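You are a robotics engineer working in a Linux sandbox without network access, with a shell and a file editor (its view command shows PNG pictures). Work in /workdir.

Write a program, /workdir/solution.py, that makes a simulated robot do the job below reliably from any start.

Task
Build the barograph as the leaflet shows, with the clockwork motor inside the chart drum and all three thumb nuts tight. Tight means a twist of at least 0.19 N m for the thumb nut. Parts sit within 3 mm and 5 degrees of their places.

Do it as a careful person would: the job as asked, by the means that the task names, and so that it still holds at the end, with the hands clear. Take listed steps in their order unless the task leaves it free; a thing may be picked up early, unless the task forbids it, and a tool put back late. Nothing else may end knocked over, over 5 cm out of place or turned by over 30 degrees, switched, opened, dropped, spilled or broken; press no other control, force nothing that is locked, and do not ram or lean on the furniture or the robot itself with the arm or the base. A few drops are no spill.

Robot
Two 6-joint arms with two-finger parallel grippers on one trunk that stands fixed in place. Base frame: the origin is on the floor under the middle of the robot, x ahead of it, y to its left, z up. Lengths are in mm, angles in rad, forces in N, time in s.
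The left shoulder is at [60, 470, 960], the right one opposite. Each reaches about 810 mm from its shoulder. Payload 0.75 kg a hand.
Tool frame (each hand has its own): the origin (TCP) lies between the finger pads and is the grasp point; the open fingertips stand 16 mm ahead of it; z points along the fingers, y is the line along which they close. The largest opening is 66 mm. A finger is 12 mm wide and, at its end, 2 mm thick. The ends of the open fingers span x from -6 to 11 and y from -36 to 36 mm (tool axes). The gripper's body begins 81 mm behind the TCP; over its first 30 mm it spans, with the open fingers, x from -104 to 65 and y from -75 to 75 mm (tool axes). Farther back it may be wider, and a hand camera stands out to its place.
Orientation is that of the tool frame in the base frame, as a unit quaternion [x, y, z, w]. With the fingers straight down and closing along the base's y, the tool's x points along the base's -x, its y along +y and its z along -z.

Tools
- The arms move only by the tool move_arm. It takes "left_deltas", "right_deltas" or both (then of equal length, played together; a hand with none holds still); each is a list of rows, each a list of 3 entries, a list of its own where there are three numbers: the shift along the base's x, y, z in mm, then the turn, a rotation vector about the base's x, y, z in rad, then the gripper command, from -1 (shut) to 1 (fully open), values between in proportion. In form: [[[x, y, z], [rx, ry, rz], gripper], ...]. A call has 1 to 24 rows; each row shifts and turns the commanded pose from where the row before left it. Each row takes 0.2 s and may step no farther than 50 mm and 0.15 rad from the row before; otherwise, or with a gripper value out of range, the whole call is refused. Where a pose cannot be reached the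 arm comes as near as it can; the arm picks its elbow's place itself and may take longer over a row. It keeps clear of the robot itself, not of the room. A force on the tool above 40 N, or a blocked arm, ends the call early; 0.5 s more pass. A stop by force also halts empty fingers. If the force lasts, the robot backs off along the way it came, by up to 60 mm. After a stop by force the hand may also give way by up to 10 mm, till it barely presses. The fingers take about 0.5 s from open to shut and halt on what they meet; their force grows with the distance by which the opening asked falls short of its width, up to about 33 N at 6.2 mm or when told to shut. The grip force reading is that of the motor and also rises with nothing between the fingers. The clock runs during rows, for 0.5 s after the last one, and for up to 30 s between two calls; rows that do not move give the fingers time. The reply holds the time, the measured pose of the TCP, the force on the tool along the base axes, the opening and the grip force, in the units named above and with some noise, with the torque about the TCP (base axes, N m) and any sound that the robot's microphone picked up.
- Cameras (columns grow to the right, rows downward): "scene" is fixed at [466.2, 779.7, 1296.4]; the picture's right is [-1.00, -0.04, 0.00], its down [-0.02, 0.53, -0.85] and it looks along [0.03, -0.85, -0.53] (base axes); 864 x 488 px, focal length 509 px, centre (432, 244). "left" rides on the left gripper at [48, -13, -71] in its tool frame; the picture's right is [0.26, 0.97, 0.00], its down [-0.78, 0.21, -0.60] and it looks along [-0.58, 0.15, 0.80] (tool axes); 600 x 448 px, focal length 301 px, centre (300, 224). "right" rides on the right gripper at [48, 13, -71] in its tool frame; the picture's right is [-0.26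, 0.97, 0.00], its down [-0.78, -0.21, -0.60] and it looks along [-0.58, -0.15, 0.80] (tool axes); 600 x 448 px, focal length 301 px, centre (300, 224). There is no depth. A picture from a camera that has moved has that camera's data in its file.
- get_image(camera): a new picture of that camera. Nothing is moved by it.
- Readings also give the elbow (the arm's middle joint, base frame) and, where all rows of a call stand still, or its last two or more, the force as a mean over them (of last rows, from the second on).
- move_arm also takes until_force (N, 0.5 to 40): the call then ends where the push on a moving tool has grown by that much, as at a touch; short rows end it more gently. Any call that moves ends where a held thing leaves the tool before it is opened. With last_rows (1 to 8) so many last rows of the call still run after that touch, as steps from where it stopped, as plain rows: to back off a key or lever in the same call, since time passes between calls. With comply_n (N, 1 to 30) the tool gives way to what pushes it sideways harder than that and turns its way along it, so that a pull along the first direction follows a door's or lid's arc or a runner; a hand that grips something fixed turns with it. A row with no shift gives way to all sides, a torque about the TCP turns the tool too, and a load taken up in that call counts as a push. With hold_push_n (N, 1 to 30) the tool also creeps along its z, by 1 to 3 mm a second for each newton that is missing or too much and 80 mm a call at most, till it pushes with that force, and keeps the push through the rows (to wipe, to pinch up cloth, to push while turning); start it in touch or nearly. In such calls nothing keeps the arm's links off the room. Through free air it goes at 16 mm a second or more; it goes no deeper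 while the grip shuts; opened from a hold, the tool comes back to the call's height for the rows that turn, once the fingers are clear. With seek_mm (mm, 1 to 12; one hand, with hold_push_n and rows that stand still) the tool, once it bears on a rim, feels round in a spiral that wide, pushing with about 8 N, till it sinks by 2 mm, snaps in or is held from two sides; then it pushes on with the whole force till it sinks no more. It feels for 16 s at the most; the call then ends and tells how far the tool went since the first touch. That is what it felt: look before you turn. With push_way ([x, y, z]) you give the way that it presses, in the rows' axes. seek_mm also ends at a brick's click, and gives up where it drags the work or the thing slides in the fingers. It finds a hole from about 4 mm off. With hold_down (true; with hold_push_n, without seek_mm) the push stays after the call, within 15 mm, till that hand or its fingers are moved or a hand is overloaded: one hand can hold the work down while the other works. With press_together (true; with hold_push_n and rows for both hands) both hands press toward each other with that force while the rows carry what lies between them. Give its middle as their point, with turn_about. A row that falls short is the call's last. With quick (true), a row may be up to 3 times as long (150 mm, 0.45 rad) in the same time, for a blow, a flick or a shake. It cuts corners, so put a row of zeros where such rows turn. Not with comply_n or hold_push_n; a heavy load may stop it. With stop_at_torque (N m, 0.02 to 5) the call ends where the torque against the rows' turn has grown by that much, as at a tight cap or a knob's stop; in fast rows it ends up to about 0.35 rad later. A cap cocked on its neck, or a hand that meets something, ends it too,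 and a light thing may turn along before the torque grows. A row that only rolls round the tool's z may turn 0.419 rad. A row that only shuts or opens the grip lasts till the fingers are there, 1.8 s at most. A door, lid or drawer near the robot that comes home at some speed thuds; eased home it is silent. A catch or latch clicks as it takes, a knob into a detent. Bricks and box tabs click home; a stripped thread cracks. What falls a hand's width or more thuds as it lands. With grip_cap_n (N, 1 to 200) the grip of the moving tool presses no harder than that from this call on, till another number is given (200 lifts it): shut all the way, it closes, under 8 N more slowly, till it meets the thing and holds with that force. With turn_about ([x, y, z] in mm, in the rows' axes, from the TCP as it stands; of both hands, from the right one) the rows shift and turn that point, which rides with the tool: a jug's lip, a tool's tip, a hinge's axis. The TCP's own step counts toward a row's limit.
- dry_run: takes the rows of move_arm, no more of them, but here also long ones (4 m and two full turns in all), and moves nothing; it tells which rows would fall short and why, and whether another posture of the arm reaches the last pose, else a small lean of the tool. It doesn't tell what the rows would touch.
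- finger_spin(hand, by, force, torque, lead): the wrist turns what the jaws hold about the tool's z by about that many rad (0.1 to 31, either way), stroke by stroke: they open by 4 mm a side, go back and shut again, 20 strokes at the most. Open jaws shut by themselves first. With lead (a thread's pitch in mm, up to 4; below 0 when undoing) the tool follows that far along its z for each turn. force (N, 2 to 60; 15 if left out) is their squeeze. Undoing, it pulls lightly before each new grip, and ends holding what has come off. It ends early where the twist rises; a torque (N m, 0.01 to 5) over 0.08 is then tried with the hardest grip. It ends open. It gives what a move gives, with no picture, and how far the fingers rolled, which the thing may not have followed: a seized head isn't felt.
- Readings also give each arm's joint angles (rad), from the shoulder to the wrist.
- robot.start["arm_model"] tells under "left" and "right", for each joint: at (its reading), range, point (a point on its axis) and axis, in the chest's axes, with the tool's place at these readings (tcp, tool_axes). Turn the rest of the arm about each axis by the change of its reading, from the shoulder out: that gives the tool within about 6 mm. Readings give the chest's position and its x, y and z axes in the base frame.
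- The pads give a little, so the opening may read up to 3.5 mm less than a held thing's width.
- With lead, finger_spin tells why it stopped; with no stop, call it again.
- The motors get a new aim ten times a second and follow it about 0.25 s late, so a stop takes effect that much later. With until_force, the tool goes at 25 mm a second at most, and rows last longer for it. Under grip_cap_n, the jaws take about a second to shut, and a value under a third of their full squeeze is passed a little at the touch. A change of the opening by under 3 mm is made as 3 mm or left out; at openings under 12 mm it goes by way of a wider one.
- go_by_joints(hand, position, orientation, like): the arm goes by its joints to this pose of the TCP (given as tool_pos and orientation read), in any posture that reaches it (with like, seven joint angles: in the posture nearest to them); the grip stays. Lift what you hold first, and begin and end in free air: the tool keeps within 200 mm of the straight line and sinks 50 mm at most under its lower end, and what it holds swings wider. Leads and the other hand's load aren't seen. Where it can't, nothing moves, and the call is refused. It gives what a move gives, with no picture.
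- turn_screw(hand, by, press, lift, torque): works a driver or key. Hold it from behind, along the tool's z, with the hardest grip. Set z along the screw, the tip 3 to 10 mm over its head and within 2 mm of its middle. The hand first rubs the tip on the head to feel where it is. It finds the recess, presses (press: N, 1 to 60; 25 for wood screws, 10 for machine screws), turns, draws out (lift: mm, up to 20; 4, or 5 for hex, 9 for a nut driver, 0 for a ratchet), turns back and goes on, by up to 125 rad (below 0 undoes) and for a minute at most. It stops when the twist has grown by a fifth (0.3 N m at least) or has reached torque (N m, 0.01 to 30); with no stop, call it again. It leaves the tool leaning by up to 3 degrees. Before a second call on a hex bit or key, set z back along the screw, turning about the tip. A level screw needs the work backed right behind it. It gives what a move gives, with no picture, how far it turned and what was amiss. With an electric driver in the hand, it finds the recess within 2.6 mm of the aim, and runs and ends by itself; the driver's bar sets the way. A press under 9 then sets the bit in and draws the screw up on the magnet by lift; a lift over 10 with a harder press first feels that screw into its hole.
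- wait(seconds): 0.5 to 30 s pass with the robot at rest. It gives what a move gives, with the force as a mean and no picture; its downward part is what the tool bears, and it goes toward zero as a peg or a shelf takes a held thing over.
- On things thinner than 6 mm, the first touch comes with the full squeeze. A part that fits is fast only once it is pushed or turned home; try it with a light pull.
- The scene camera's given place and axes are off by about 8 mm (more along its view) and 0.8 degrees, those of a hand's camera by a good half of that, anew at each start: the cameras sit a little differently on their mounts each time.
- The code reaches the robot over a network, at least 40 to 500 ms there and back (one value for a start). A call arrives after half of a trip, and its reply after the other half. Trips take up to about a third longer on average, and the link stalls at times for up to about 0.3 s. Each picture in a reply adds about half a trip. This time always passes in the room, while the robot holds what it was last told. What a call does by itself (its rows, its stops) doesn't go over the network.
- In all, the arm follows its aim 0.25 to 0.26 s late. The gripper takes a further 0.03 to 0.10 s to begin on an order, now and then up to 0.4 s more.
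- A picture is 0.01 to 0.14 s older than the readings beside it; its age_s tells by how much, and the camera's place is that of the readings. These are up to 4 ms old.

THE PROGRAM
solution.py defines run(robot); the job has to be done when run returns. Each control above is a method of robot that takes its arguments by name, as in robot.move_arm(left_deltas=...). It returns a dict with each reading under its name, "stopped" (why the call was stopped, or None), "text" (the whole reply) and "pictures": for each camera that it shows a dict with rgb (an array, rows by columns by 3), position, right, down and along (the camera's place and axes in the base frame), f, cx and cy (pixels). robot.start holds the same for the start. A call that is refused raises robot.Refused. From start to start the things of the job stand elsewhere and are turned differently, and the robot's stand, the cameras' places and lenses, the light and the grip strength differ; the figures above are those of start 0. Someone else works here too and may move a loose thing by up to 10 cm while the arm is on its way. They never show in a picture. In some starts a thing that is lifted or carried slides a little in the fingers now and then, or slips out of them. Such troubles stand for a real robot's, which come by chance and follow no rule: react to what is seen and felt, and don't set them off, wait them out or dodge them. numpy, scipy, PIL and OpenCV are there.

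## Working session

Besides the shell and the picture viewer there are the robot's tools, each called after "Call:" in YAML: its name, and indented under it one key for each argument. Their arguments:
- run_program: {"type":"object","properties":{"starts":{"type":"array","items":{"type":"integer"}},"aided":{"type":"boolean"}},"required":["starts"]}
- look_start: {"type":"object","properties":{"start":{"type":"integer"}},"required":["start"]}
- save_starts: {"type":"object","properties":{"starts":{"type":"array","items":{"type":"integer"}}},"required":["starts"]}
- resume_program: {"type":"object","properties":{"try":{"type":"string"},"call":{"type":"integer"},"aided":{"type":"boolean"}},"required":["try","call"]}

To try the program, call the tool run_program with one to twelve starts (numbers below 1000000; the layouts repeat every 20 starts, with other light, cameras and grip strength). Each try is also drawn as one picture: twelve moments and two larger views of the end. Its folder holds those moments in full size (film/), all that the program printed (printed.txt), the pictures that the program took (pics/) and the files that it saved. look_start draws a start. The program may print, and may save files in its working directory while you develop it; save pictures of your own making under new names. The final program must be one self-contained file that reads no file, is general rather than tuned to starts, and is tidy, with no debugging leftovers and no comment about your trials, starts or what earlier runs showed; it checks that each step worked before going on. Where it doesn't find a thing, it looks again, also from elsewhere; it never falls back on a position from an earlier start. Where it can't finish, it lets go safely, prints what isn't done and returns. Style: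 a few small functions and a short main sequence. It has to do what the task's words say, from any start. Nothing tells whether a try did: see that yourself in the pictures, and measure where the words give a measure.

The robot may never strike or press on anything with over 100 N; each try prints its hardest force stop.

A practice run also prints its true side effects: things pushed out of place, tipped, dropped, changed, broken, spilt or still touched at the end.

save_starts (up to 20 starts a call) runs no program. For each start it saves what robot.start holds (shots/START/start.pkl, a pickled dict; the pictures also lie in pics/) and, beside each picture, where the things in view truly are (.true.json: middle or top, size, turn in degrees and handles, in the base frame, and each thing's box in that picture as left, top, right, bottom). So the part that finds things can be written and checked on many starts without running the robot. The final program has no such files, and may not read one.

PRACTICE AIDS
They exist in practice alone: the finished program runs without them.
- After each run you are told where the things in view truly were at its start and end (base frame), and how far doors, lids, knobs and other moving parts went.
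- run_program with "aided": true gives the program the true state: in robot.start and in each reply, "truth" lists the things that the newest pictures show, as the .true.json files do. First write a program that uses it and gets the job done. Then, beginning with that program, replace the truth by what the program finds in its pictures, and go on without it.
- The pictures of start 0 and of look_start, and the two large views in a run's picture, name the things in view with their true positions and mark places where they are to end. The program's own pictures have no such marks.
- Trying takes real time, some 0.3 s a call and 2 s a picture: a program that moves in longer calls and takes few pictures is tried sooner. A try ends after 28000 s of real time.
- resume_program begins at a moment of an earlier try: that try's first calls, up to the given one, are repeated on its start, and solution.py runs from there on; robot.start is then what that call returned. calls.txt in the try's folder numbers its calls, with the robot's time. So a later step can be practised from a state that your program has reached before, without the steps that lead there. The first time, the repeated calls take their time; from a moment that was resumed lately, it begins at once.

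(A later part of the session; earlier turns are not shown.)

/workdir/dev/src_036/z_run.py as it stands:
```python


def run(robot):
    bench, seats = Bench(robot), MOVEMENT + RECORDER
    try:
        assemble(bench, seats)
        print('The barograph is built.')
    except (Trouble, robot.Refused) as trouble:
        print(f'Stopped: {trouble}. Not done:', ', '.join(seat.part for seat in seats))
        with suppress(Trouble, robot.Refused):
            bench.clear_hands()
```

```bash
cd /workdir; cat src/z_run.py; cat dev/hook.py; cat dev/x19.py; cat dev/s.sh; cat dev/mk.sh
```

```text
def run(robot):
    bench = Bench(robot)
    try:
        assemble(bench)
        print('The barograph is built.')
    except (Trouble, robot.Refused) as trouble:
        print(f'Stopped: {trouble}. Not done:', ', '.join(seat.part for seat in bench.seats))
        with suppress(Trouble, robot.Refused):
            bench.clear_hands()

# ---- development hooks
import sys, pickle, time, re
SEEN = set()
np.set_printoptions(precision=2, suppress=True, linewidth=200)
LOG = []; COUNT = [0]; CALLS = [0]; SHARES = []; MOVED = [0]
def draw(v, shape, T, txt=''):
    im = v.rgb[..., ::-1].copy(); im[v.free == 0] = im[v.free == 0] * .8 + [30, 0, 0]
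    e = outline(shape, inv(T)[:3, 3]); at, n, w = v.project(e, T); off, cl, fr = v.nearest_edges(at, n, e[:, 7], 2)
    for i, p in enumerate(at):
        if np.abs(p).max() < 2000: cv2.circle(im, tuple(np.rint(p * 8).astype(int).tolist()), 5, (255, 255, 0) if not fr[i] else (0, 255, 0) if abs(off[i]) < .8 and cl[i] > .3 else (0, 0, 255), -1, cv2.LINE_AA, 3)
    im = im[::-1, ::-1].copy(); cv2.putText(im, txt, (4, 14), 0, .5, (0, 255, 255)); return im
_fit = View.fit
def _fit2(self, shape, frame, spread, *a, **k):
    out = _fit(self, shape, frame, spread, *a, **k); COUNT[0] += 1
    who = sys._getframe(1).f_code.co_name; who = sys._getframe(2).f_code.co_name if who == 'locate' else who; SHARES.append(round(float(out[2]), 2)); MOVED[0] = to_six(inv(frame) @ out[0]) * [1, 1, 1, 57, 57, 57]
    print('   fit %03d pic %d %s n=%d share %.2f moved' % (COUNT[0], self.number, who, len(shape), out[2]), to_six(inv(frame) @ out[0]) * [1, 1, 1, 57, 57, 57], 'sd', np.sqrt(np.diag(out[1])) * [1, 1, 1, 57, 57, 57])
    if who != 'add' and (who == 'sits' or len(a) and a[0] and (out[2] < .4 or COUNT[0] % 12 < 2)): cv2.imwrite('fit%04d.jpg' % COUNT[0], draw(self, shape, out[0], '%d pic %d %s %.2f' % (COUNT[0], self.number, who, out[2])), [1, 80])
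    return out
View.fit = _fit2
_look = Arm.look
def _look2(self, *a, **k):
    v = _look(self, *a, **k); v.number = len(LOG)
    LOG.append(dict(kind='pic', side=self.side, png=cv2.imencode('.jpg', v.rgb, [1, 97, cv2.IMWRITE_JPEG_SAMPLING_FACTOR, cv2.IMWRITE_JPEG_SAMPLING_FACTOR_444])[1], f=v.focal, camera=v.camera, tool=v.tool, mount=self.mount, width=self.width, read=v.read, truth=self.robot.truth, call=CALLS[0]))
    return v
Arm.look = _look2
class Spy:
    def __init__(s, robot): s.r, s.start, s.Refused, s.truth = robot, robot.start, robot.Refused, robot.start.get('truth')
    def __getattr__(s, name):
        def call(**kw):
            rep = getattr(s.r, name)(**kw); CALLS[0] += 1
            if name == 'get_image': s.truth = rep.get('truth')
            if rep.get('stopped'): print('   STOPPED', CALLS[0], rep['stopped'])
            new = set()
            for l in rep.get('text', '').split('\n'):
                key = re.sub(r'[-+0-9.,\[\] ]+', ' ', l)
                if any(w in l.lower() for w in ('sound', 'thud', 'click', 'crack', 'hear', 'short', 'reach')) or (name != 'get_image' and SEEN and key not in SEEN and 'mean force' not in l and 'joints allow' not in l): print('   TEXT', CALLS[0], l[:400])
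                new.add(key)
            if name == 'move_arm': SEEN.update(new)
            return rep
        return call
def truth(robot, name):
    t = robot.truth; t = t['things'] if isinstance(t, dict) else t
    return [(x['centre'], x['yaw'], x['tilt']) for x in t or [] if name in x['name']]
def state(a): return '%s call %d t %.0f at %s F %s M %s w %.1f f %.1f' % (a.side, CALLS[0], a.reply['t'], a.tool[:3, 3], np.array(a.reply[a.side + '_wrist_force']), np.array(a.reply[a.side + '_moment']), a.width, a.reply[a.side + '_finger_force'])
def kn(p): return p.name + ('' if not p.righted else '_lying' if not p.righted.righted else '_flipped')
KINDS = {kn(p): p for p in [*KIT.values(), *LYING.values(), OVERTURNED_NUT]}
def checkpoint(name, b, **more):
    print('CHECKPOINT', name, 'call', CALLS[0])
    pickle.dump(dict(call=CALLS[0], arms=[{k: v for k, v in a.__dict__.items() if k not in ('robot', 'reply', 'load')} for a in b.arms], loads=[a.load and kn(a.load) for a in b.arms], home=b.home, room=b.room, P=b.plinth.pose,
        loose=[(kn(p), p.pose) for p in b.loose], pegs=[(p.height, p.pose) for p in b.pegs], fallen=b.fallen, brought=b.brought, **more), open('cp_%s.pkl' % name, 'wb'))
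def restore(robot):
    import base64
    b = Bench(robot); cp = min((pickle.loads(base64.b64decode(x)) for x in SAVED), key=lambda c: sum(norm(a.read - d['read']) for a, d in zip(b.arms, c['arms']))); b.cp = cp; CALLS[0] = cp['call']; b.home, b.room, b.plinth.pose = cp['home'], cp['room'], cp['P']
    for a, d, l in zip(b.arms, cp['arms'], cp.get('loads', [None, None])): a.__dict__.update(d); a.note(robot.start); a.load = l and copy(KINDS[l])
    b.loose = [KINDS[n].at(p) for n, p in cp['loose'] if p is not None]
    b.pegs = [Part('peg', [rod(3, 0, h)]).at(p) for h, p in cp['pegs']] if 'pegs' in cp else [PEGS[p.name].at(p.pose) for p in b.loose if p.name in PEGS]
    b.fallen, b.brought = cp.get('fallen', set()), cp.get('brought', False)
    for s in b.seats[:cp['done']]: b.plinth.shape = b.plinth.shape + [x.moved(pose((*s.place, s.height))) for x in KIT[s.part].shape]
    b.seats = b.seats[cp['done']:]
    return b
def wrap(cls, name, after=None, before=None):
    f = getattr(cls, name)
    def g(self, *a, **k):
        if before: before(self, *a)
        out = f(self, *a, **k)
        if after: after(self, out, *a)
        return out
    setattr(cls, name, g)
DONE = lambda b: 15 - len(b.seats)
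def _survey(b, out, *a):
    print('survey room', b.room, 'call', CALLS[0])
    for p in b.loose:
        t = [np.array(x['centre']) for e in LOG[-14:] for x in e['truth'] or [] if NAMES[p.name] in x['name']]
        print('  ', kn(p), None if p.pose is None else (p.pose[:3, 3].round(1), round(yaw(p.pose) / DEG, 1), t and min((p.pose[:2, 3] - c[:2] for c in t), key=norm).round(0)))
    for k in sorted({kn(p) for m, p, f in PEAKS}):
        out = []
        for m, p, f in PEAKS:
            if kn(p) == k and all(norm(f[:2, 3] - g[:2, 3]) > 15 for _, g in out): out.append((m, f))
        print('   peaks', k, ' '.join('%.3f@%d,%d,%d' % (m, *f[:3, 3]) for m, f in out[:7]))
    print('   tilted', {(x['name'], tuple(x['centre']), x['yaw'], x['tilt']) for e in LOG[-14:] for x in e['truth'] or [] if x['tilt']})
    checkpoint('survey%d' % CALLS[0], b, done=DONE(b))
wrap(Bench, 'survey', _survey)
wrap(Bench, 'choose', lambda b, o, s: print('==', kn(o[0].part), s.place, o[0].arm.side, 'cost %.1f' % o[0].cost, o[0].pick / DEG, o[0].place / DEG, o[1] or o[0].goal[:3, 3], 'call', CALLS[0]))
wrap(Bench, 'lift', lambda b, o, p, *r: print(' picked', state(p.arm), 'held', p.arm.held[:3, 3], 'from', p.part.pose[:3, 3]))
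wrap(Bench, 'set_down', lambda b, o, a: print(' set down', state(a), kn(b.loose[-1]), b.loose[-1].pose[:3, 3]))
SEAT = [None]
wrap(Bench, 'enter', before=lambda b, a, s, *r: SEAT.__setitem__(0, s))
_best_of = best_of
def best_of(views, trials, blur):
    o = _best_of(views, trials, blur)
    if trials[0][0] is HUB: print('  hub %.3f' % o[0][0])
    PEAKS[:] = o; return o
PEAKS = []
CREEP = []
_nnls = nnls
def nnls(*a):
    o = _nnls(*a); CREEP[:] = [round(o[1], 1)]; return o
def _measure(b, now, a):
    p = a.load
    LOG[-1].update(part=p.name, part_pose=p.pose, plinth=b.plinth.pose, done=DONE(b))
    print('  m', len(LOG) - 1, now[:3, 3] - (*SEAT[0].place, SEAT[0].entry), 'tilt', now[:2, 2] / DEG, 'yaw %.1f' % (yaw(now) / DEG) if p.long else '', 'held', (inv(a.tool) @ p.pose)[:3, 3], 'w %.1f' % a.width, 'q', SHARES[-6:], CREEP)
wrap(Bench, 'measure', _measure)
wrap(Bench, 'sits', lambda b, o, a, s, h: LOG[-1].update(sits=s.part, plinth=b.plinth.pose, done=DONE(b)) or print(' sits', o, SHARES[-3:], MOVED[0], tr(a.robot, NAMES[s.part], s.place)))
wrap(Bench, 'build_next', lambda b, o: checkpoint('%02d' % DONE(b), b, done=DONE(b)))
wrap(Bench, 'move_plinth', lambda b, o, g, n: (print('plinth', b.plinth.pose[:3, 3], yaw(b.plinth.pose) / DEG, 'goal', g[:3, 3], truth(b.arms[0].robot, 'plinth')), checkpoint('moved%02d' % DONE(b), b, done=DONE(b))))
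TW = []
wrap(Wrench, 'turn_to', lambda w, o, a: TW.append(o))
wrap(Wrench, 'stroke', before=lambda *a: TW.clear())
wrap(Wrench, 'stroke', lambda w, o, *a: print('  stroke %.2f' % o, np.array(TW), 'w %.1f' % w.arm.width, 'err', w.error(), 'bias', w.bias, 'nut z %.1f' % (w.nut.pose[2, 3] - TABLE), 'lean %.0f' % (w.lean / DEG), [(c[2] - 747, y) for c, y, t in truth(w.arm.robot, 'nut') if norm(c[:2] - w.nut.pose[:2, 3]) < 25]))
wrap(Calibration, 'look_round', lambda c, o, a, f: print('cal', a.side, o, to_six(c.plinth(c.x))[[0, 1, 5]], np.array([norm(m) for m in c.misfits(c.x)]).round(1)))
_drive = drive
def drive(rows):
    try: _drive(rows)
    finally:
        f = sys._getframe(1); names = []
        while f and len(names) < 5: names.append(f.f_code.co_name); f = f.f_back
        for a in rows: JOINTS.append(dict(side=a.side, call=CALLS[0], who=names, aim=a.aim + a.offsets, want=a.want, joints=a.joints, rising=a.rising, rows=len(rows[a]), held=a.held is not None, F=a.reply[a.side + '_wrist_force'], M=a.reply[a.side + '_moment'], w=a.width, real=time.time(), cpu=time.process_time(), t=a.reply['t']))
JOINTS = []
TROUBLES = [0, 6]
def watch(name):
    f = getattr(Bench, name)
    def g(b, *a):
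        try: return f(b, *a)
        except Trouble as t:
            print('!! TROUBLE', name, t, 'pic', len(LOG), 'fit', COUNT[0], [state(a) for a in b.arms]); TROUBLES[0] += 1
            checkpoint('trouble%d' % CALLS[0], b, done=DONE(b)); dump()
            if TROUBLES[0] > TROUBLES[1]: raise RuntimeError(t)
            raise
    setattr(Bench, name, g)
for name in ('fit', 'tighten', 'move_plinth'): watch(name)
def dump(): pickle.dump(LOG, open('log.pkl', 'wb')); pickle.dump(JOINTS, open('joints.pkl', 'wb'))
wrap(Bench, 'build_next', before=lambda b: print('-- real %.0f cpu %.0f' % (time.time() - T0, time.process_time())))
T0 = time.time()
def stop_at_trouble(n=0): TROUBLES[1] = n
def run(robot):
    sys.stdout = open('out.txt', 'w', buffering=1); t0 = time.time(); c0 = time.process_time()
    try: main(Spy(robot))
    except Exception:
        import traceback; traceback.print_exc(file=sys.stdout)
    finally:
        print('real %.0f s cpu %.0f s calls %d pics %d' % (time.time() - t0, time.process_time() - c0, CALLS[0], len(LOG)))
        dump(); sys.stdout.close(); sys.stdout = sys.__stdout__
NAMES = dict(drum='drum', motor='motor', capsule='capsule', beam='beam', pillar='pillar', pen='pen arm', bottle='bottle', nut='nut')
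def tr(robot, name, place):
    pl = truth(robot, 'plinth')
    if not pl: return truth(robot, name)
    F = inv(pose((*pl[0][0][:2], 740), (pl[0][1] + 90) * DEG * Z))
    o = [(carry(F, [c])[0] - (*place, 0), y, t) for c, y, t in truth(robot, name)]
    return ' '.join('%s yaw %s tilt %s;' % (c.round(1), y, t) for c, y, t in o if norm(c[:2]) < 110), pl[0][:2]

def _feel(a, *r): print('  feel', state(a))
wrap(Arm, 'feel', lambda a, o, *r: _feel(a))
def _true(b, now, a):
    p = a.load
    if a.robot.truth and now[2, 3] - SEAT[0].entry < 1.5 and p.name in ('beam', 'motor', 'drum', 'pen'): print('     true', tr(a.robot, NAMES[p.name], SEAT[0].place)[0])
wrap(Bench, 'measure', _true)
DROPS = set()
_enter = Bench.enter
def _enter2(b, arm, *a):
    if DONE(b) in DROPS:
        DROPS.remove(DONE(b)); h = RNG.uniform(20, 80); a = RNG.uniform(0, 6.28); arm.shift(h * Z + 3 * np.array([np.cos(a), np.sin(a), 0]), 12); arm.set_opening(arm.width + 9); arm.relax(); print('DROPPED from %.0f' % (36 + h), arm.load.name)
        arm.load = arm.held = None
        raise Trouble('dropped on purpose')
    return _enter(b, arm, *a)
Bench.enter = _enter2
_retry = Bench.retry
Bench.retry = lambda b, n, *a: _retry(b, min(n, 4), *a)
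def main(robot):
    global RNG
    RNG = np.random.default_rng(int(abs(robot.start['left_tool_pos'][1]) * 10))
    DROPS.update(k for k, p in ((6, .5), (1, .3)) if RNG.random() < p); print('DROPS', DROPS)
    stop_at_trouble(8)
    assemble(Bench(robot))
    print('BUILT')
#!/bin/bash
for d in "$@"; do echo "#### $d"; grep -E "${P:-^==|DROPPED|RECOVERED|GAVE|TROUBLE|tilted|set down|hub|sits|^real|Error|STOPPED|TEXT|BUILT}" runs/$d/out.txt | grep -v "   fit" | sed 's/  */ /g; s/\[.left call.*//' | cut -c1-${W:-150}; done
#!/bin/bash
# usage: mk.sh experiment.py [checkpoint.pkl ...]
cd /workdir; cat src/[a-y]_*.py dev/hook.py $1 > solution.py; shift
echo "SAVED=[]" >> solution.py
for f in "$@"; do echo "SAVED.append('$(base64 -w0 $f)')" >> solution.py; done
python3 -m py_compile solution.py && wc -l solution.py
```

```bash
cd /workdir; cat src/a_geo.py src/b_vis.py src/c_shapes.py
```

```text
from collections import namedtuple
from contextlib import suppress
from copy import copy

import cv2
import numpy as np
from numpy.linalg import inv, norm
from scipy.optimize import least_squares, nnls
from scipy.spatial import ConvexHull
from scipy.spatial.transform import Rotation

X, Y, Z = np.eye(3)
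DEG = np.pi / 180


# ---------------------------------------------------------------- poses (4 x 4, mm)

def pose(place=(0, 0, 0), turn=(0, 0, 0)):
    """Pose(s) from a place and a rotation vector."""
    place, turn = np.broadcast_arrays(np.asarray(place, float), np.asarray(turn, float))
    out = np.zeros(place.shape[:-1] + (4, 4))
    out[..., :3, :3] = Rotation.from_rotvec(turn.reshape(-1, 3).copy()).as_matrix().reshape(place.shape + (3,))
    out[..., :3, 3], out[..., 3, 3] = place, 1
    return out


def spin(axis, angle):
    return pose(turn=np.multiply.outer(angle, axis))


def from_six(six):
    return pose(six[..., :3], six[..., 3:])


def to_six(frame):
    return np.concatenate([frame[..., :3, 3], Rotation.from_matrix(frame[..., :3, :3]).as_rotvec()], -1)


def carry(frame, points):
    return np.asarray(points) @ np.swapaxes(frame[..., :3, :3], -1, -2) + frame[..., None, :3, 3]


def upright(frame):
    return pose(frame[:3, 3], yaw(frame) * Z)


def yaw(frame):
    return np.arctan2(frame[1, 0], frame[0, 0])


def doubt(*sigmas):
    return np.diag(np.square(sigmas))


def tool_pose(place, heading, lean):
    """Fingers down, then leaning forward by `lean` toward the compass `heading`; they close level."""
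    return pose(place, heading * Z) @ spin(Y, np.pi - lean)


# ---------------------------------------------------------------- the arms' geometry

UPPER_ARM, FOREARM, HAND, ELBOW_OFFSET = 305.9, 300.0, 199.7, 0.1974
SHOULDER = {'left': np.array([60, 470, 960.]), 'right': np.array([60, -470, 960.])}
MIRROR = {'left': -1, 'right': 1}


def forward(side, joints):
    """Tool pose(s) at these six joint angles."""
    q, s = np.moveaxis(joints, -1, 0), MIRROR[side]
    return (pose(SHOULDER[side]) @ spin(Z, s * q[0]) @ spin(Y, q[1] + ELBOW_OFFSET) @ pose(UPPER_ARM * Z)
            @ spin(Y, q[2] - ELBOW_OFFSET) @ pose(FOREARM * Z) @ spin(Z, s * q[3]) @ spin(Y, q[4])
            @ spin(Z, s * q[5]) @ pose(HAND * Z))


def wrist(side, tool):
    return tool[..., :3, 3] - HAND * tool[..., :3, 2] - SHOULDER[side]


def backward(side, tool):
    """Joint angles (elbow up) for tool pose(s)."""
    w, s = wrist(side, tool), MIRROR[side]
    bend = np.arccos(np.clip(((w * w).sum(-1) - UPPER_ARM**2 - FOREARM**2) / (2 * UPPER_ARM * FOREARM), -1, 1))
    waist = np.arctan2(w[..., 1], w[..., 0])
    rise = (np.arctan2(norm(w[..., :2], axis=-1), w[..., 2])
            - np.arctan2(FOREARM * np.sin(bend), UPPER_ARM + FOREARM * np.cos(bend)))
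    m = np.moveaxis(inv(spin(Z, waist) @ spin(Y, rise + bend)) @ tool, (-2, -1), (0, 1))
    return np.stack([s * waist, rise - ELBOW_OFFSET, bend + ELBOW_OFFSET, s * np.arctan2(m[1, 2], m[0, 2]),
                     np.arccos(m[2, 2].clip(-1, 1)), s * np.arctan2(m[2, 1], -m[2, 0])], -1)

# ---------------------------------------------------------------- shapes made of convex solids

ANY, ON_RED, RED, DARK = range(4)   # an outline shows as any change, or as this relative change of colour
TINTS = np.array([[0, 0, 0], [-3, 3, 0], [3, -3, 0], [-.6, -.6, -.6]], 'f4')


class Solid:
    """A convex body: corners, face planes, and points along its edges with the faces that meet there."""

    def __init__(self, corners, tint=ANY, show='all'):
        hull = ConvexHull(corners)
        self.corners, self.planes = hull.points, np.unique(hull.equations.round(4), axis=0)
        face, corner = np.nonzero(hull.neighbors > np.arange(len(hull.neighbors))[:, None])
        one, two = hull.equations[face, :3], hull.equations[hull.neighbors[face, corner], :3]
        a, b = (hull.points[hull.simplices[face, (corner + k) % 3]] for k in (1, 2))
        kind = np.where(abs(a - b)[:, 2] > 0.01, 'side', np.where(a[:, 2] > hull.points[:, 2].mean(), 'top', 'foot'))
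        count = np.ceil(norm(a - b, axis=1) / 4).astype(int)
        count *= ((one * two).sum(1) < 0.9999) & np.array([show == 'all' or k in show for k in kind])
        i = np.repeat(np.arange(len(count)), count)
        along = (np.arange(len(i)) - np.repeat(np.cumsum(count) - count, count) + 0.5) / count[i]
        self.edges = np.c_[a[i] + along[:, None] * (b - a)[i], one[i], two[i],
                           norm(a - b, axis=1)[i] / count[i], np.full(len(i), tint)]

    def moved(self, frame):
        other, turn, e = copy(self), frame[:3, :3].T, self.edges
        other.corners, other.planes = carry(frame, self.corners), self.planes @ inv(frame)
        other.edges = np.c_[carry(frame, e[:, :3]), e[:, 3:6] @ turn, e[:, 6:9] @ turn, e[:, 9:]]
        return other


def rod(radius, z0, z1, at=(0, 0), top_radius=None, **looks):
    a = np.linspace(0, 2 * np.pi, 24 + 4 * int(radius / 5), endpoint=False)
    return Solid(np.vstack([np.c_[at[0] + r * np.cos(a), at[1] + r * np.sin(a), z + 0 * a]
                            for r, z in ((radius, z0), (top_radius or radius, z1))]), **looks)


def block(half_x, half_y, z0, z1, at=(0, 0), rounding=0, **looks):
    corner = np.unique(rounding * (1 - np.array([X, Y, Z, *(1 - np.eye(3)) / 2**0.5])), axis=0)
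    return Solid([(at[0] + x * (half_x - a), at[1] + y * (half_y - b), z)
                  for x in (-1, 1) for y in (-1, 1) for a, b, c in corner for z in (z0 + c, z1 - c)], **looks)


def outline(shape, eye):
    """The edge points of a shape that are seen from `eye`: place, direction, length, tint."""
    e = np.vstack([s.edges for s in shape])
    one, two = (((eye - e[:, :3]) * e[:, k:k + 3]).sum(1) > 0 for k in (3, 6))
    crease = ((e[:, 3:6] * e[:, 6:9]).sum(1) < 0.8) & (e[:, 10] < ON_RED)
    way = np.cross(e[:, 3:6], e[:, 6:9]) * np.where(one, 1, -1)[:, None]
    e = np.c_[e[:, :3], way / norm(way, axis=1, keepdims=True), e[:, 9:]][(one != two) | (one & crease)]
    for s in shape:
        at_point = e[:, :3] @ s.planes[:, :3].T + s.planes[:, 3] + 0.1
        slope = s.planes[:, :3] @ eye + s.planes[:, 3] + 0.1 - at_point
        crossing = -at_point / np.where(abs(slope) < 1e-9, 1e-9, slope)
        e = e[np.where(slope < 0, crossing, 0).max(1).clip(0) >= np.where(slope >= 0, crossing, 1).min(1)]
    return e


# ---------------------------------------------------------------- fitting a shape to a picture

COS, SIN = (f(np.arange(16, dtype='f4') * np.pi / 8) for f in (np.cos, np.sin))


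def contrast(change, tint):
    grey = change.mean(-1, keepdims=True)
    return np.where(tint.any(-1), (change * tint).sum(-1).clip(0), norm(2 * change - grey, axis=-1))


class View:
    """A picture as colour gradients, with a mask of what the fingers and their load leave free."""

    def __init__(self, picture):
        self.rgb, self.focal = picture['rgb'], float(picture['f'])
        self.middle = float(picture['cx']) - 0.5, float(picture['cy']) - 0.5
        smooth, self.level = (cv2.GaussianBlur(self.rgb.astype('f4') + 20, (0, 0), blur) for blur in (0.9, 2))
        self.slopes = [cv2.Sobel(smooth, -1, dx, 1 - dx, scale=1 / 8) for dx in (1, 0)]
        self.free = np.pad(np.ones(np.array(self.rgb.shape[:2]) - 6, 'f4'), 3)
        self.fields = {}

    def pixels(self, points):
        return points[..., :2] / points[..., 2:].clip(3) * self.focal + self.middle

    def cover(self, solids, frame, margin):
        for s in solids:
            hull = cv2.convexHull(self.pixels(carry(frame, s.corners)).round().astype('i4'))
            cv2.fillConvexPoly(self.free, hull, 0)
            cv2.polylines(self.free, [hull], True, 0, 2 * margin)
        self.fields = {}

    def project(self, edges, frame):
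        """Pixel, inward normal and weight of each edge point, for pose(s) in the camera's frame."""
        rows = np.moveaxis(frame[..., :3, :], -2, 0).astype(edges.dtype)
        (x, y, z), (dx, dy, dz) = rows[..., :3] @ edges[:, :3].T + rows[..., 3:], rows[..., :3] @ edges[:, 3:6].T
        z = z.clip(3)
        x, y = x / z, y / z
        nx, ny = dy - y * dz, x * dz - dx
        size = np.sqrt(nx * nx + ny * ny) + 1e-9
        return (np.moveaxis([x * self.focal + self.middle[0], y * self.focal + self.middle[1]], 0, -1),
                np.moveaxis([nx / size, ny / size], 0, -1), (size / z * edges[:, 6] * (self.focal / 4)).clip(0, 1))

    def edge_strength(self, tint):
        """How much edge lies at each pixel, from 0 to 1, for 16 directions."""
        across, down = (slope.reshape(-1, 3).T / self.level.reshape(-1, 3).T for slope in self.slopes)
        if tint == ANY:
            a, d = (2 * slope - slope.mean(0) for slope in (across, down))
            e = np.sqrt(abs(np.c_[COS**2, 2 * COS * SIN, SIN**2] @ [(a * a).sum(0), (a * d).sum(0), (d * d).sum(0)]))
        else:
            e = (np.c_[COS, SIN] @ [TINTS[tint] @ across, TINTS[tint] @ down]).clip(0)
        e = [(e[k] - 1.5 * np.maximum(e[k - 4], e[k - 12])).clip(0)**2 for k in range(16)]
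        return [(one / (one + 0.06**2)).reshape(self.free.shape) * self.free for one in e]

    def field(self, tint, blur):
        """How much more edge than usual lies near each pixel (or coarser cell), for 16 directions."""
        if (tint, 0) not in self.fields:
            self.fields[tint, 0] = self.edge_strength(tint)
        if (tint, blur) not in self.fields:
            cell = (blur + 1) // 2
            free, *planes = (cv2.resize(plane, None, None, 1 / cell, 1 / cell, cv2.INTER_AREA)
                             for plane in [self.free * blur**0.5] + self.fields[tint, 0])
            near = (cv2.GaussianBlur(plane, (0, 0), blur / cell) for plane in planes)
            self.fields[tint, blur] = np.array([(n - cv2.blur(n, (8 * blur // cell + 1,) * 2)) * free for n in near])
        return self.fields[tint, blur]

    def score(self, edges, frames, blur):
        """For each pose: the edge found along the outline, and the length of outline in sight."""
        found, seen, cell = np.zeros(len(frames)), np.zeros(len(frames)), (blur + 1) // 2
        for tint in np.unique(edges[:, 7]):
            at, normal, weight = self.project(edges[edges[:, 7] == tint].astype('f4'), frames)
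            col, row = ((at[..., k] + 0.5).clip(0, self.free.shape[1 - k] - 4).astype('i4') for k in (0, 1))
            way = (cv2.phase(normal[..., 0], normal[..., 1]) * (8 / np.pi) + 0.5).astype('i4') & 15
            weight *= self.free[row, col]
            found += (self.field(int(tint), blur)[way, row // cell, col // cell] * weight).sum(1)
            seen += weight.sum(1)
        return found, seen

    def search(self, shape, frame, basis, seed=0):
        """The likeliest offset, in units of `basis`, found by sampling ever closer round the best guesses."""
        rng, edges = np.random.default_rng(seed), outline(shape, inv(frame)[:3, 3])
        share = min(1, 200 / len(edges))
        edges = edges[rng.random(len(edges)) < share]
        guesses = rng.normal(size=(4000, len(basis)))
        for blur in (8, 8, 4, 4, 2, 2, 1):
            merit = self.score(edges, frame @ from_six(guesses @ basis), blur)[0] - 0.2 * share * (guesses**2).sum(1)
            best = guesses[np.argsort(-merit)[:40]]
            steps = rng.multivariate_normal(0 * best[0], 0.4 * np.cov(best.T) + 1e-5 * np.eye(len(basis)), 1200)
            guesses = np.vstack([best, best[rng.integers(40, size=1200)] + steps * rng.uniform(.2, 1, (1200, 1))])
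        return best[0]

    def nearest_edges(self, at, normal, tints, reach):
        """For each point: how far along its normal the best edge lies, how clear it is, and if it is in sight."""
        steps = np.arange(-reach, reach + 0.1, 0.5)
        change = 0
        for side in (-1.5, 0, 1.5):
            p = (at[:, None] + steps[:, None] * normal[:, None] + side * normal[:, None, ::-1] * [1, -1]).astype('f4')
            change += sum(cv2.remap(self.slopes[k], p, None, cv2.INTER_LINEAR) * normal[:, None, k:k + 1] for k in (0, 1))
        free = cv2.remap(self.free, p, None, cv2.INTER_NEAREST).min(1)
        level = cv2.remap(self.level, p, None, cv2.INTER_LINEAR, borderMode=cv2.BORDER_REPLICATE).mean(1, keepdims=True)
        g = contrast(change / level / 3, TINTS[tints.astype(int), None])
        a, b, c = g[:, :-2], g[:, 1:-1], g[:, 2:]
        clear = b**2 / (b**2 + 0.04**2) * ((b > a) & (b >= c))
        offset = steps[1:-1] + (0.25 * (a - c) / np.minimum(a - 2 * b + c, -1e-6)).clip(-1, 1)
        pick = np.arange(len(at)), np.argmax(clear * np.exp(-(steps[1:-1] / reach)**2), 1)
        return offset[pick], clear[pick], free

    def fit(self, shape, frame, spread, wide=False, seed=0):
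        """Fits a shape's pose in the camera's frame, given a guess and its covariance (in the shape's axes).
        Returns the pose, its covariance and the share of the visible outline that lies on edges."""
        basis = np.linalg.cholesky(spread + 1e-12 * np.eye(6)).T
        x = self.search(shape, frame, basis, seed) if wide else np.zeros(6)
        for reach in (3, 3, 2, 2, 2) if wide else (6, 5, 4, 3, 3, 2, 2):
            now = frame @ from_six(x @ basis)
            edges = outline(shape, inv(now)[:3, 3])
            at, normal, weight = self.project(edges, now)
            offset, clear, free = self.nearest_edges(at, normal, edges[:, 7], reach)
            nudged = self.project(edges, frame @ from_six((x + 1e-3 * np.eye(6)) @ basis))[0]
            slope, step = ((nudged - at) * normal).sum(-1).T / 1e-3, np.zeros(6)
            for _ in range(6):
                trust = weight * free * clear / (1 + ((offset - slope @ step) / (0.4 * reach))**2)**2
                firmness = slope.T @ (slope * trust[:, None]) + np.eye(6)
                step = np.linalg.solve(firmness, slope.T @ (trust * offset) - x)
            x = x + step
        return frame @ from_six(x @ basis), basis.T @ inv(firmness) @ basis, trust.sum() / ((weight * free).sum() + 8)


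# ---------------------------------------------------------------- the kit (origins: middle of the underside)

RODS = [(20, y) for y in (33, -25, -83)]
SPINDLE, WELL, POST = (3, 103), (45, -128), (-45, -105)
PLATE = 30
PLINTH = [block(78, 159.9, 5, 27.1, rounding=5, tint=RED), block(66.5, 148, 29.1, 29.3, tint=ON_RED),
          rod(13.8, PLATE, 38.3, RODS[1], 9.9), rod(35.9, PLATE, 33, SPINDLE, tint=DARK),
          rod(3.9, 33, 78.3, SPINDLE, show='top side'), rod(16.2, PLATE, 39.5, WELL),
          rod(8.3, PLATE, 56.2, POST), block(4.05, 4.05, 56, 67.8, POST)]
for place, height in zip(RODS, (144, 112, 144)):
    PLINTH += [rod(2.95, PLATE, height - 2, place, show='side'), rod(2.95, height - 2, height, place, 2, show='top side')]
PLINTH += [rod(3, PLATE, 30.4, place, show='top') for place in ((-58, -140), (-58, 140), (58, 140))]


def bore(radius, z, at=(0, 0), tint=DARK):
    return rod(radius, z, z + 0.1, at, tint=tint, show='top')


class Part:
    """A thing's shape, the width and the height at which it is gripped, and where it was last seen.
    A long thing is looked for round the given yaws. A fallen one knows what it is after a quarter turn back."""

    def __init__(self, name, shape, width=0, grip=0, yaws=(), righted=None):
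        self.name, self.shape, self.width, self.grip, self.righted = name, shape, width, grip, righted
        self.long, self.yaws = bool(yaws), np.array(yaws or [0]) * DEG
        self.corners = np.vstack([s.corners for s in shape])
        self.height, self.pose = self.corners[:, 2].max(), None

    def at(self, frame):
        other = copy(self)
        other.pose = frame
        return other

    def tipped(self, yaws=()):
        """The part after falling over toward +y."""
        tipping = spin(X, -np.pi / 2) @ pose(-self.grip * Z)
        grip = -carry(tipping, self.corners)[:, 2].min()
        return Part(self.name, [s.moved(pose(grip * Z) @ tipping) for s in self.shape], self.width, grip, yaws, self)


# The loose parts, the easiest to recognise first.
KIT = {part.name: part for part in (
    Part('drum', [rod(32.9, 0, 78, show=''), rod(33.15, 6, 72), rod(32.9, 78, 80, top_radius=30.9), rod(10.8, 80, 96.6)], 21, 88),
    Part('motor', [rod(28.9, 0.4, 31.4), rod(21.4, 31, 33, show='top'), rod(10.7, 33, 48), bore(4.2, 48)], 21, 42),
    Part('beam', [block(10.7, 71.9, 0, 8, tint=DARK), *[bore(3.35, 8, (0, y), ANY) for y in (58, -58)]], 22, 3, (-60, 0, 60)),
    Part('bottle', [rod(11.9, 0.8, 28.1), rod(11.9, 28.1, 34, top_radius=7.2, show='side'),
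                    rod(7.4, 34, 45, show='side foot'), rod(7.4, 45, 46, top_radius=6.4, show='top side')], 24, 22),
    Part('pillar', [rod(8.9, 0, 92), bore(3.3, 92)], 18, 72),
    Part('nut', [rod(7.5, 0, 4, show='side foot'), rod(12.8, 4, 13.9), bore(3.3, 13.9, tint=ANY),
                 bore(3.3, 0, tint=ANY).moved(spin(X, np.pi))], 26, 9),
    Part('capsule', [rod(26, 1.5, 10.5), bore(3.5, 11.7)], 52, 6),
    Part('pen', [block(8.1, 8, 0, 26)] + [s.moved(pose(21 * Z, -np.pi / 2 * X)) for s in (
        rod(1.45, 8, 210), rod(1.7, -23, -8), rod(8.9, -41, -23), rod(7.9, -42, -41, top_radius=8.9))], 16, 14, (-30, 30)))}
LYING = {name: KIT[name].tipped(range(-150, 0 if name == 'pillar' else 180, 60))
         for name in ('drum', 'motor', 'bottle', 'pillar', 'nut')}
OVERTURNED_NUT = LYING['nut'].tipped()
HUB = Part('hub', [rod(8, 14, 16.6, show='foot side'), bore(2.7, 16.7)])     # what shows on top of an overturned nut
PEGS = {name: Part('peg', [rod(3, 0, height)]) for name, height in (('nut', 14), ('pillar', 30), ('motor', 30))}

# Where a part goes on the plinth; heights of its underside: when it enters, when it is let go, and in the end.
Seat = namedtuple('Seat', 'part place entry release height')
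MOVEMENT = [Seat('bottle', WELL, 39.5, PLATE, PLATE),
            *[Seat('capsule', RODS[1], 112, max(80, height), height) for height in 38.3 + 12 * np.arange(5)],
            Seat('nut', RODS[1], 112, 104.3, 98.3),
            *[Seat('pillar', place, 144, PLATE, PLATE) for place in RODS[::2]],
            Seat('beam', RODS[1], 144, 122, 122),
            *[Seat('nut', place, 144, 136, 130) for place in RODS[::-2]]]
RECORDER = [Seat('motor', SPINDLE, 78.3, 33, 33), Seat('drum', SPINDLE, 64, 33, 33), Seat('pen', POST, 67.8, 56, 56)]
SPARE = (-40, 20)   # a free spot on the plate that both arms reach
BESIDE = [(x, y, 0) for x in (-140, -60) for y in (570, -570)]      # free spots on the table beyond the boards


def fingers(opening, whole=False):
    """Both fingers in the tool's frame: their straight ends, or all that the hand's camera sees of them."""
    cuts = [[(-0.64, 9.2, 0, 1.9, 16.3), (-18.1, 19.9, 4.7, 23.6, -35)]]
    if whole:
        cuts += [[(-18.1, 19.9, 4.7, 23.6, -35), (-27, 33, 2, 50, -50), (-27, 33, 2, 50, -60)]]
    return [Solid([(x, side * (y + opening / 2), z) for x0, x1, y0, y1, z in piece for x in (x0, x1) for y in (y0, y1)],
                  DARK, 'top side') for piece in cuts for side in (1, -1)]


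def hand(opening):
    """The room that the gripper takes up, in the tool's frame."""
    cuts = (-6, 11, 3, 16.3), (-33, 30, 42, -81)
    return [Solid([(x, side * (y + opening / 2), z) for x0, x1, y1, z in cuts for x in (x0, x1) for y in (0, y1)])
            for side in (1, -1)] + [block(38, 75, -200, -81), block(84.5, 36, -200, -81, (-19.5, 0)),
                                    block(16, 30, -81, -68, (49, 0))]
```

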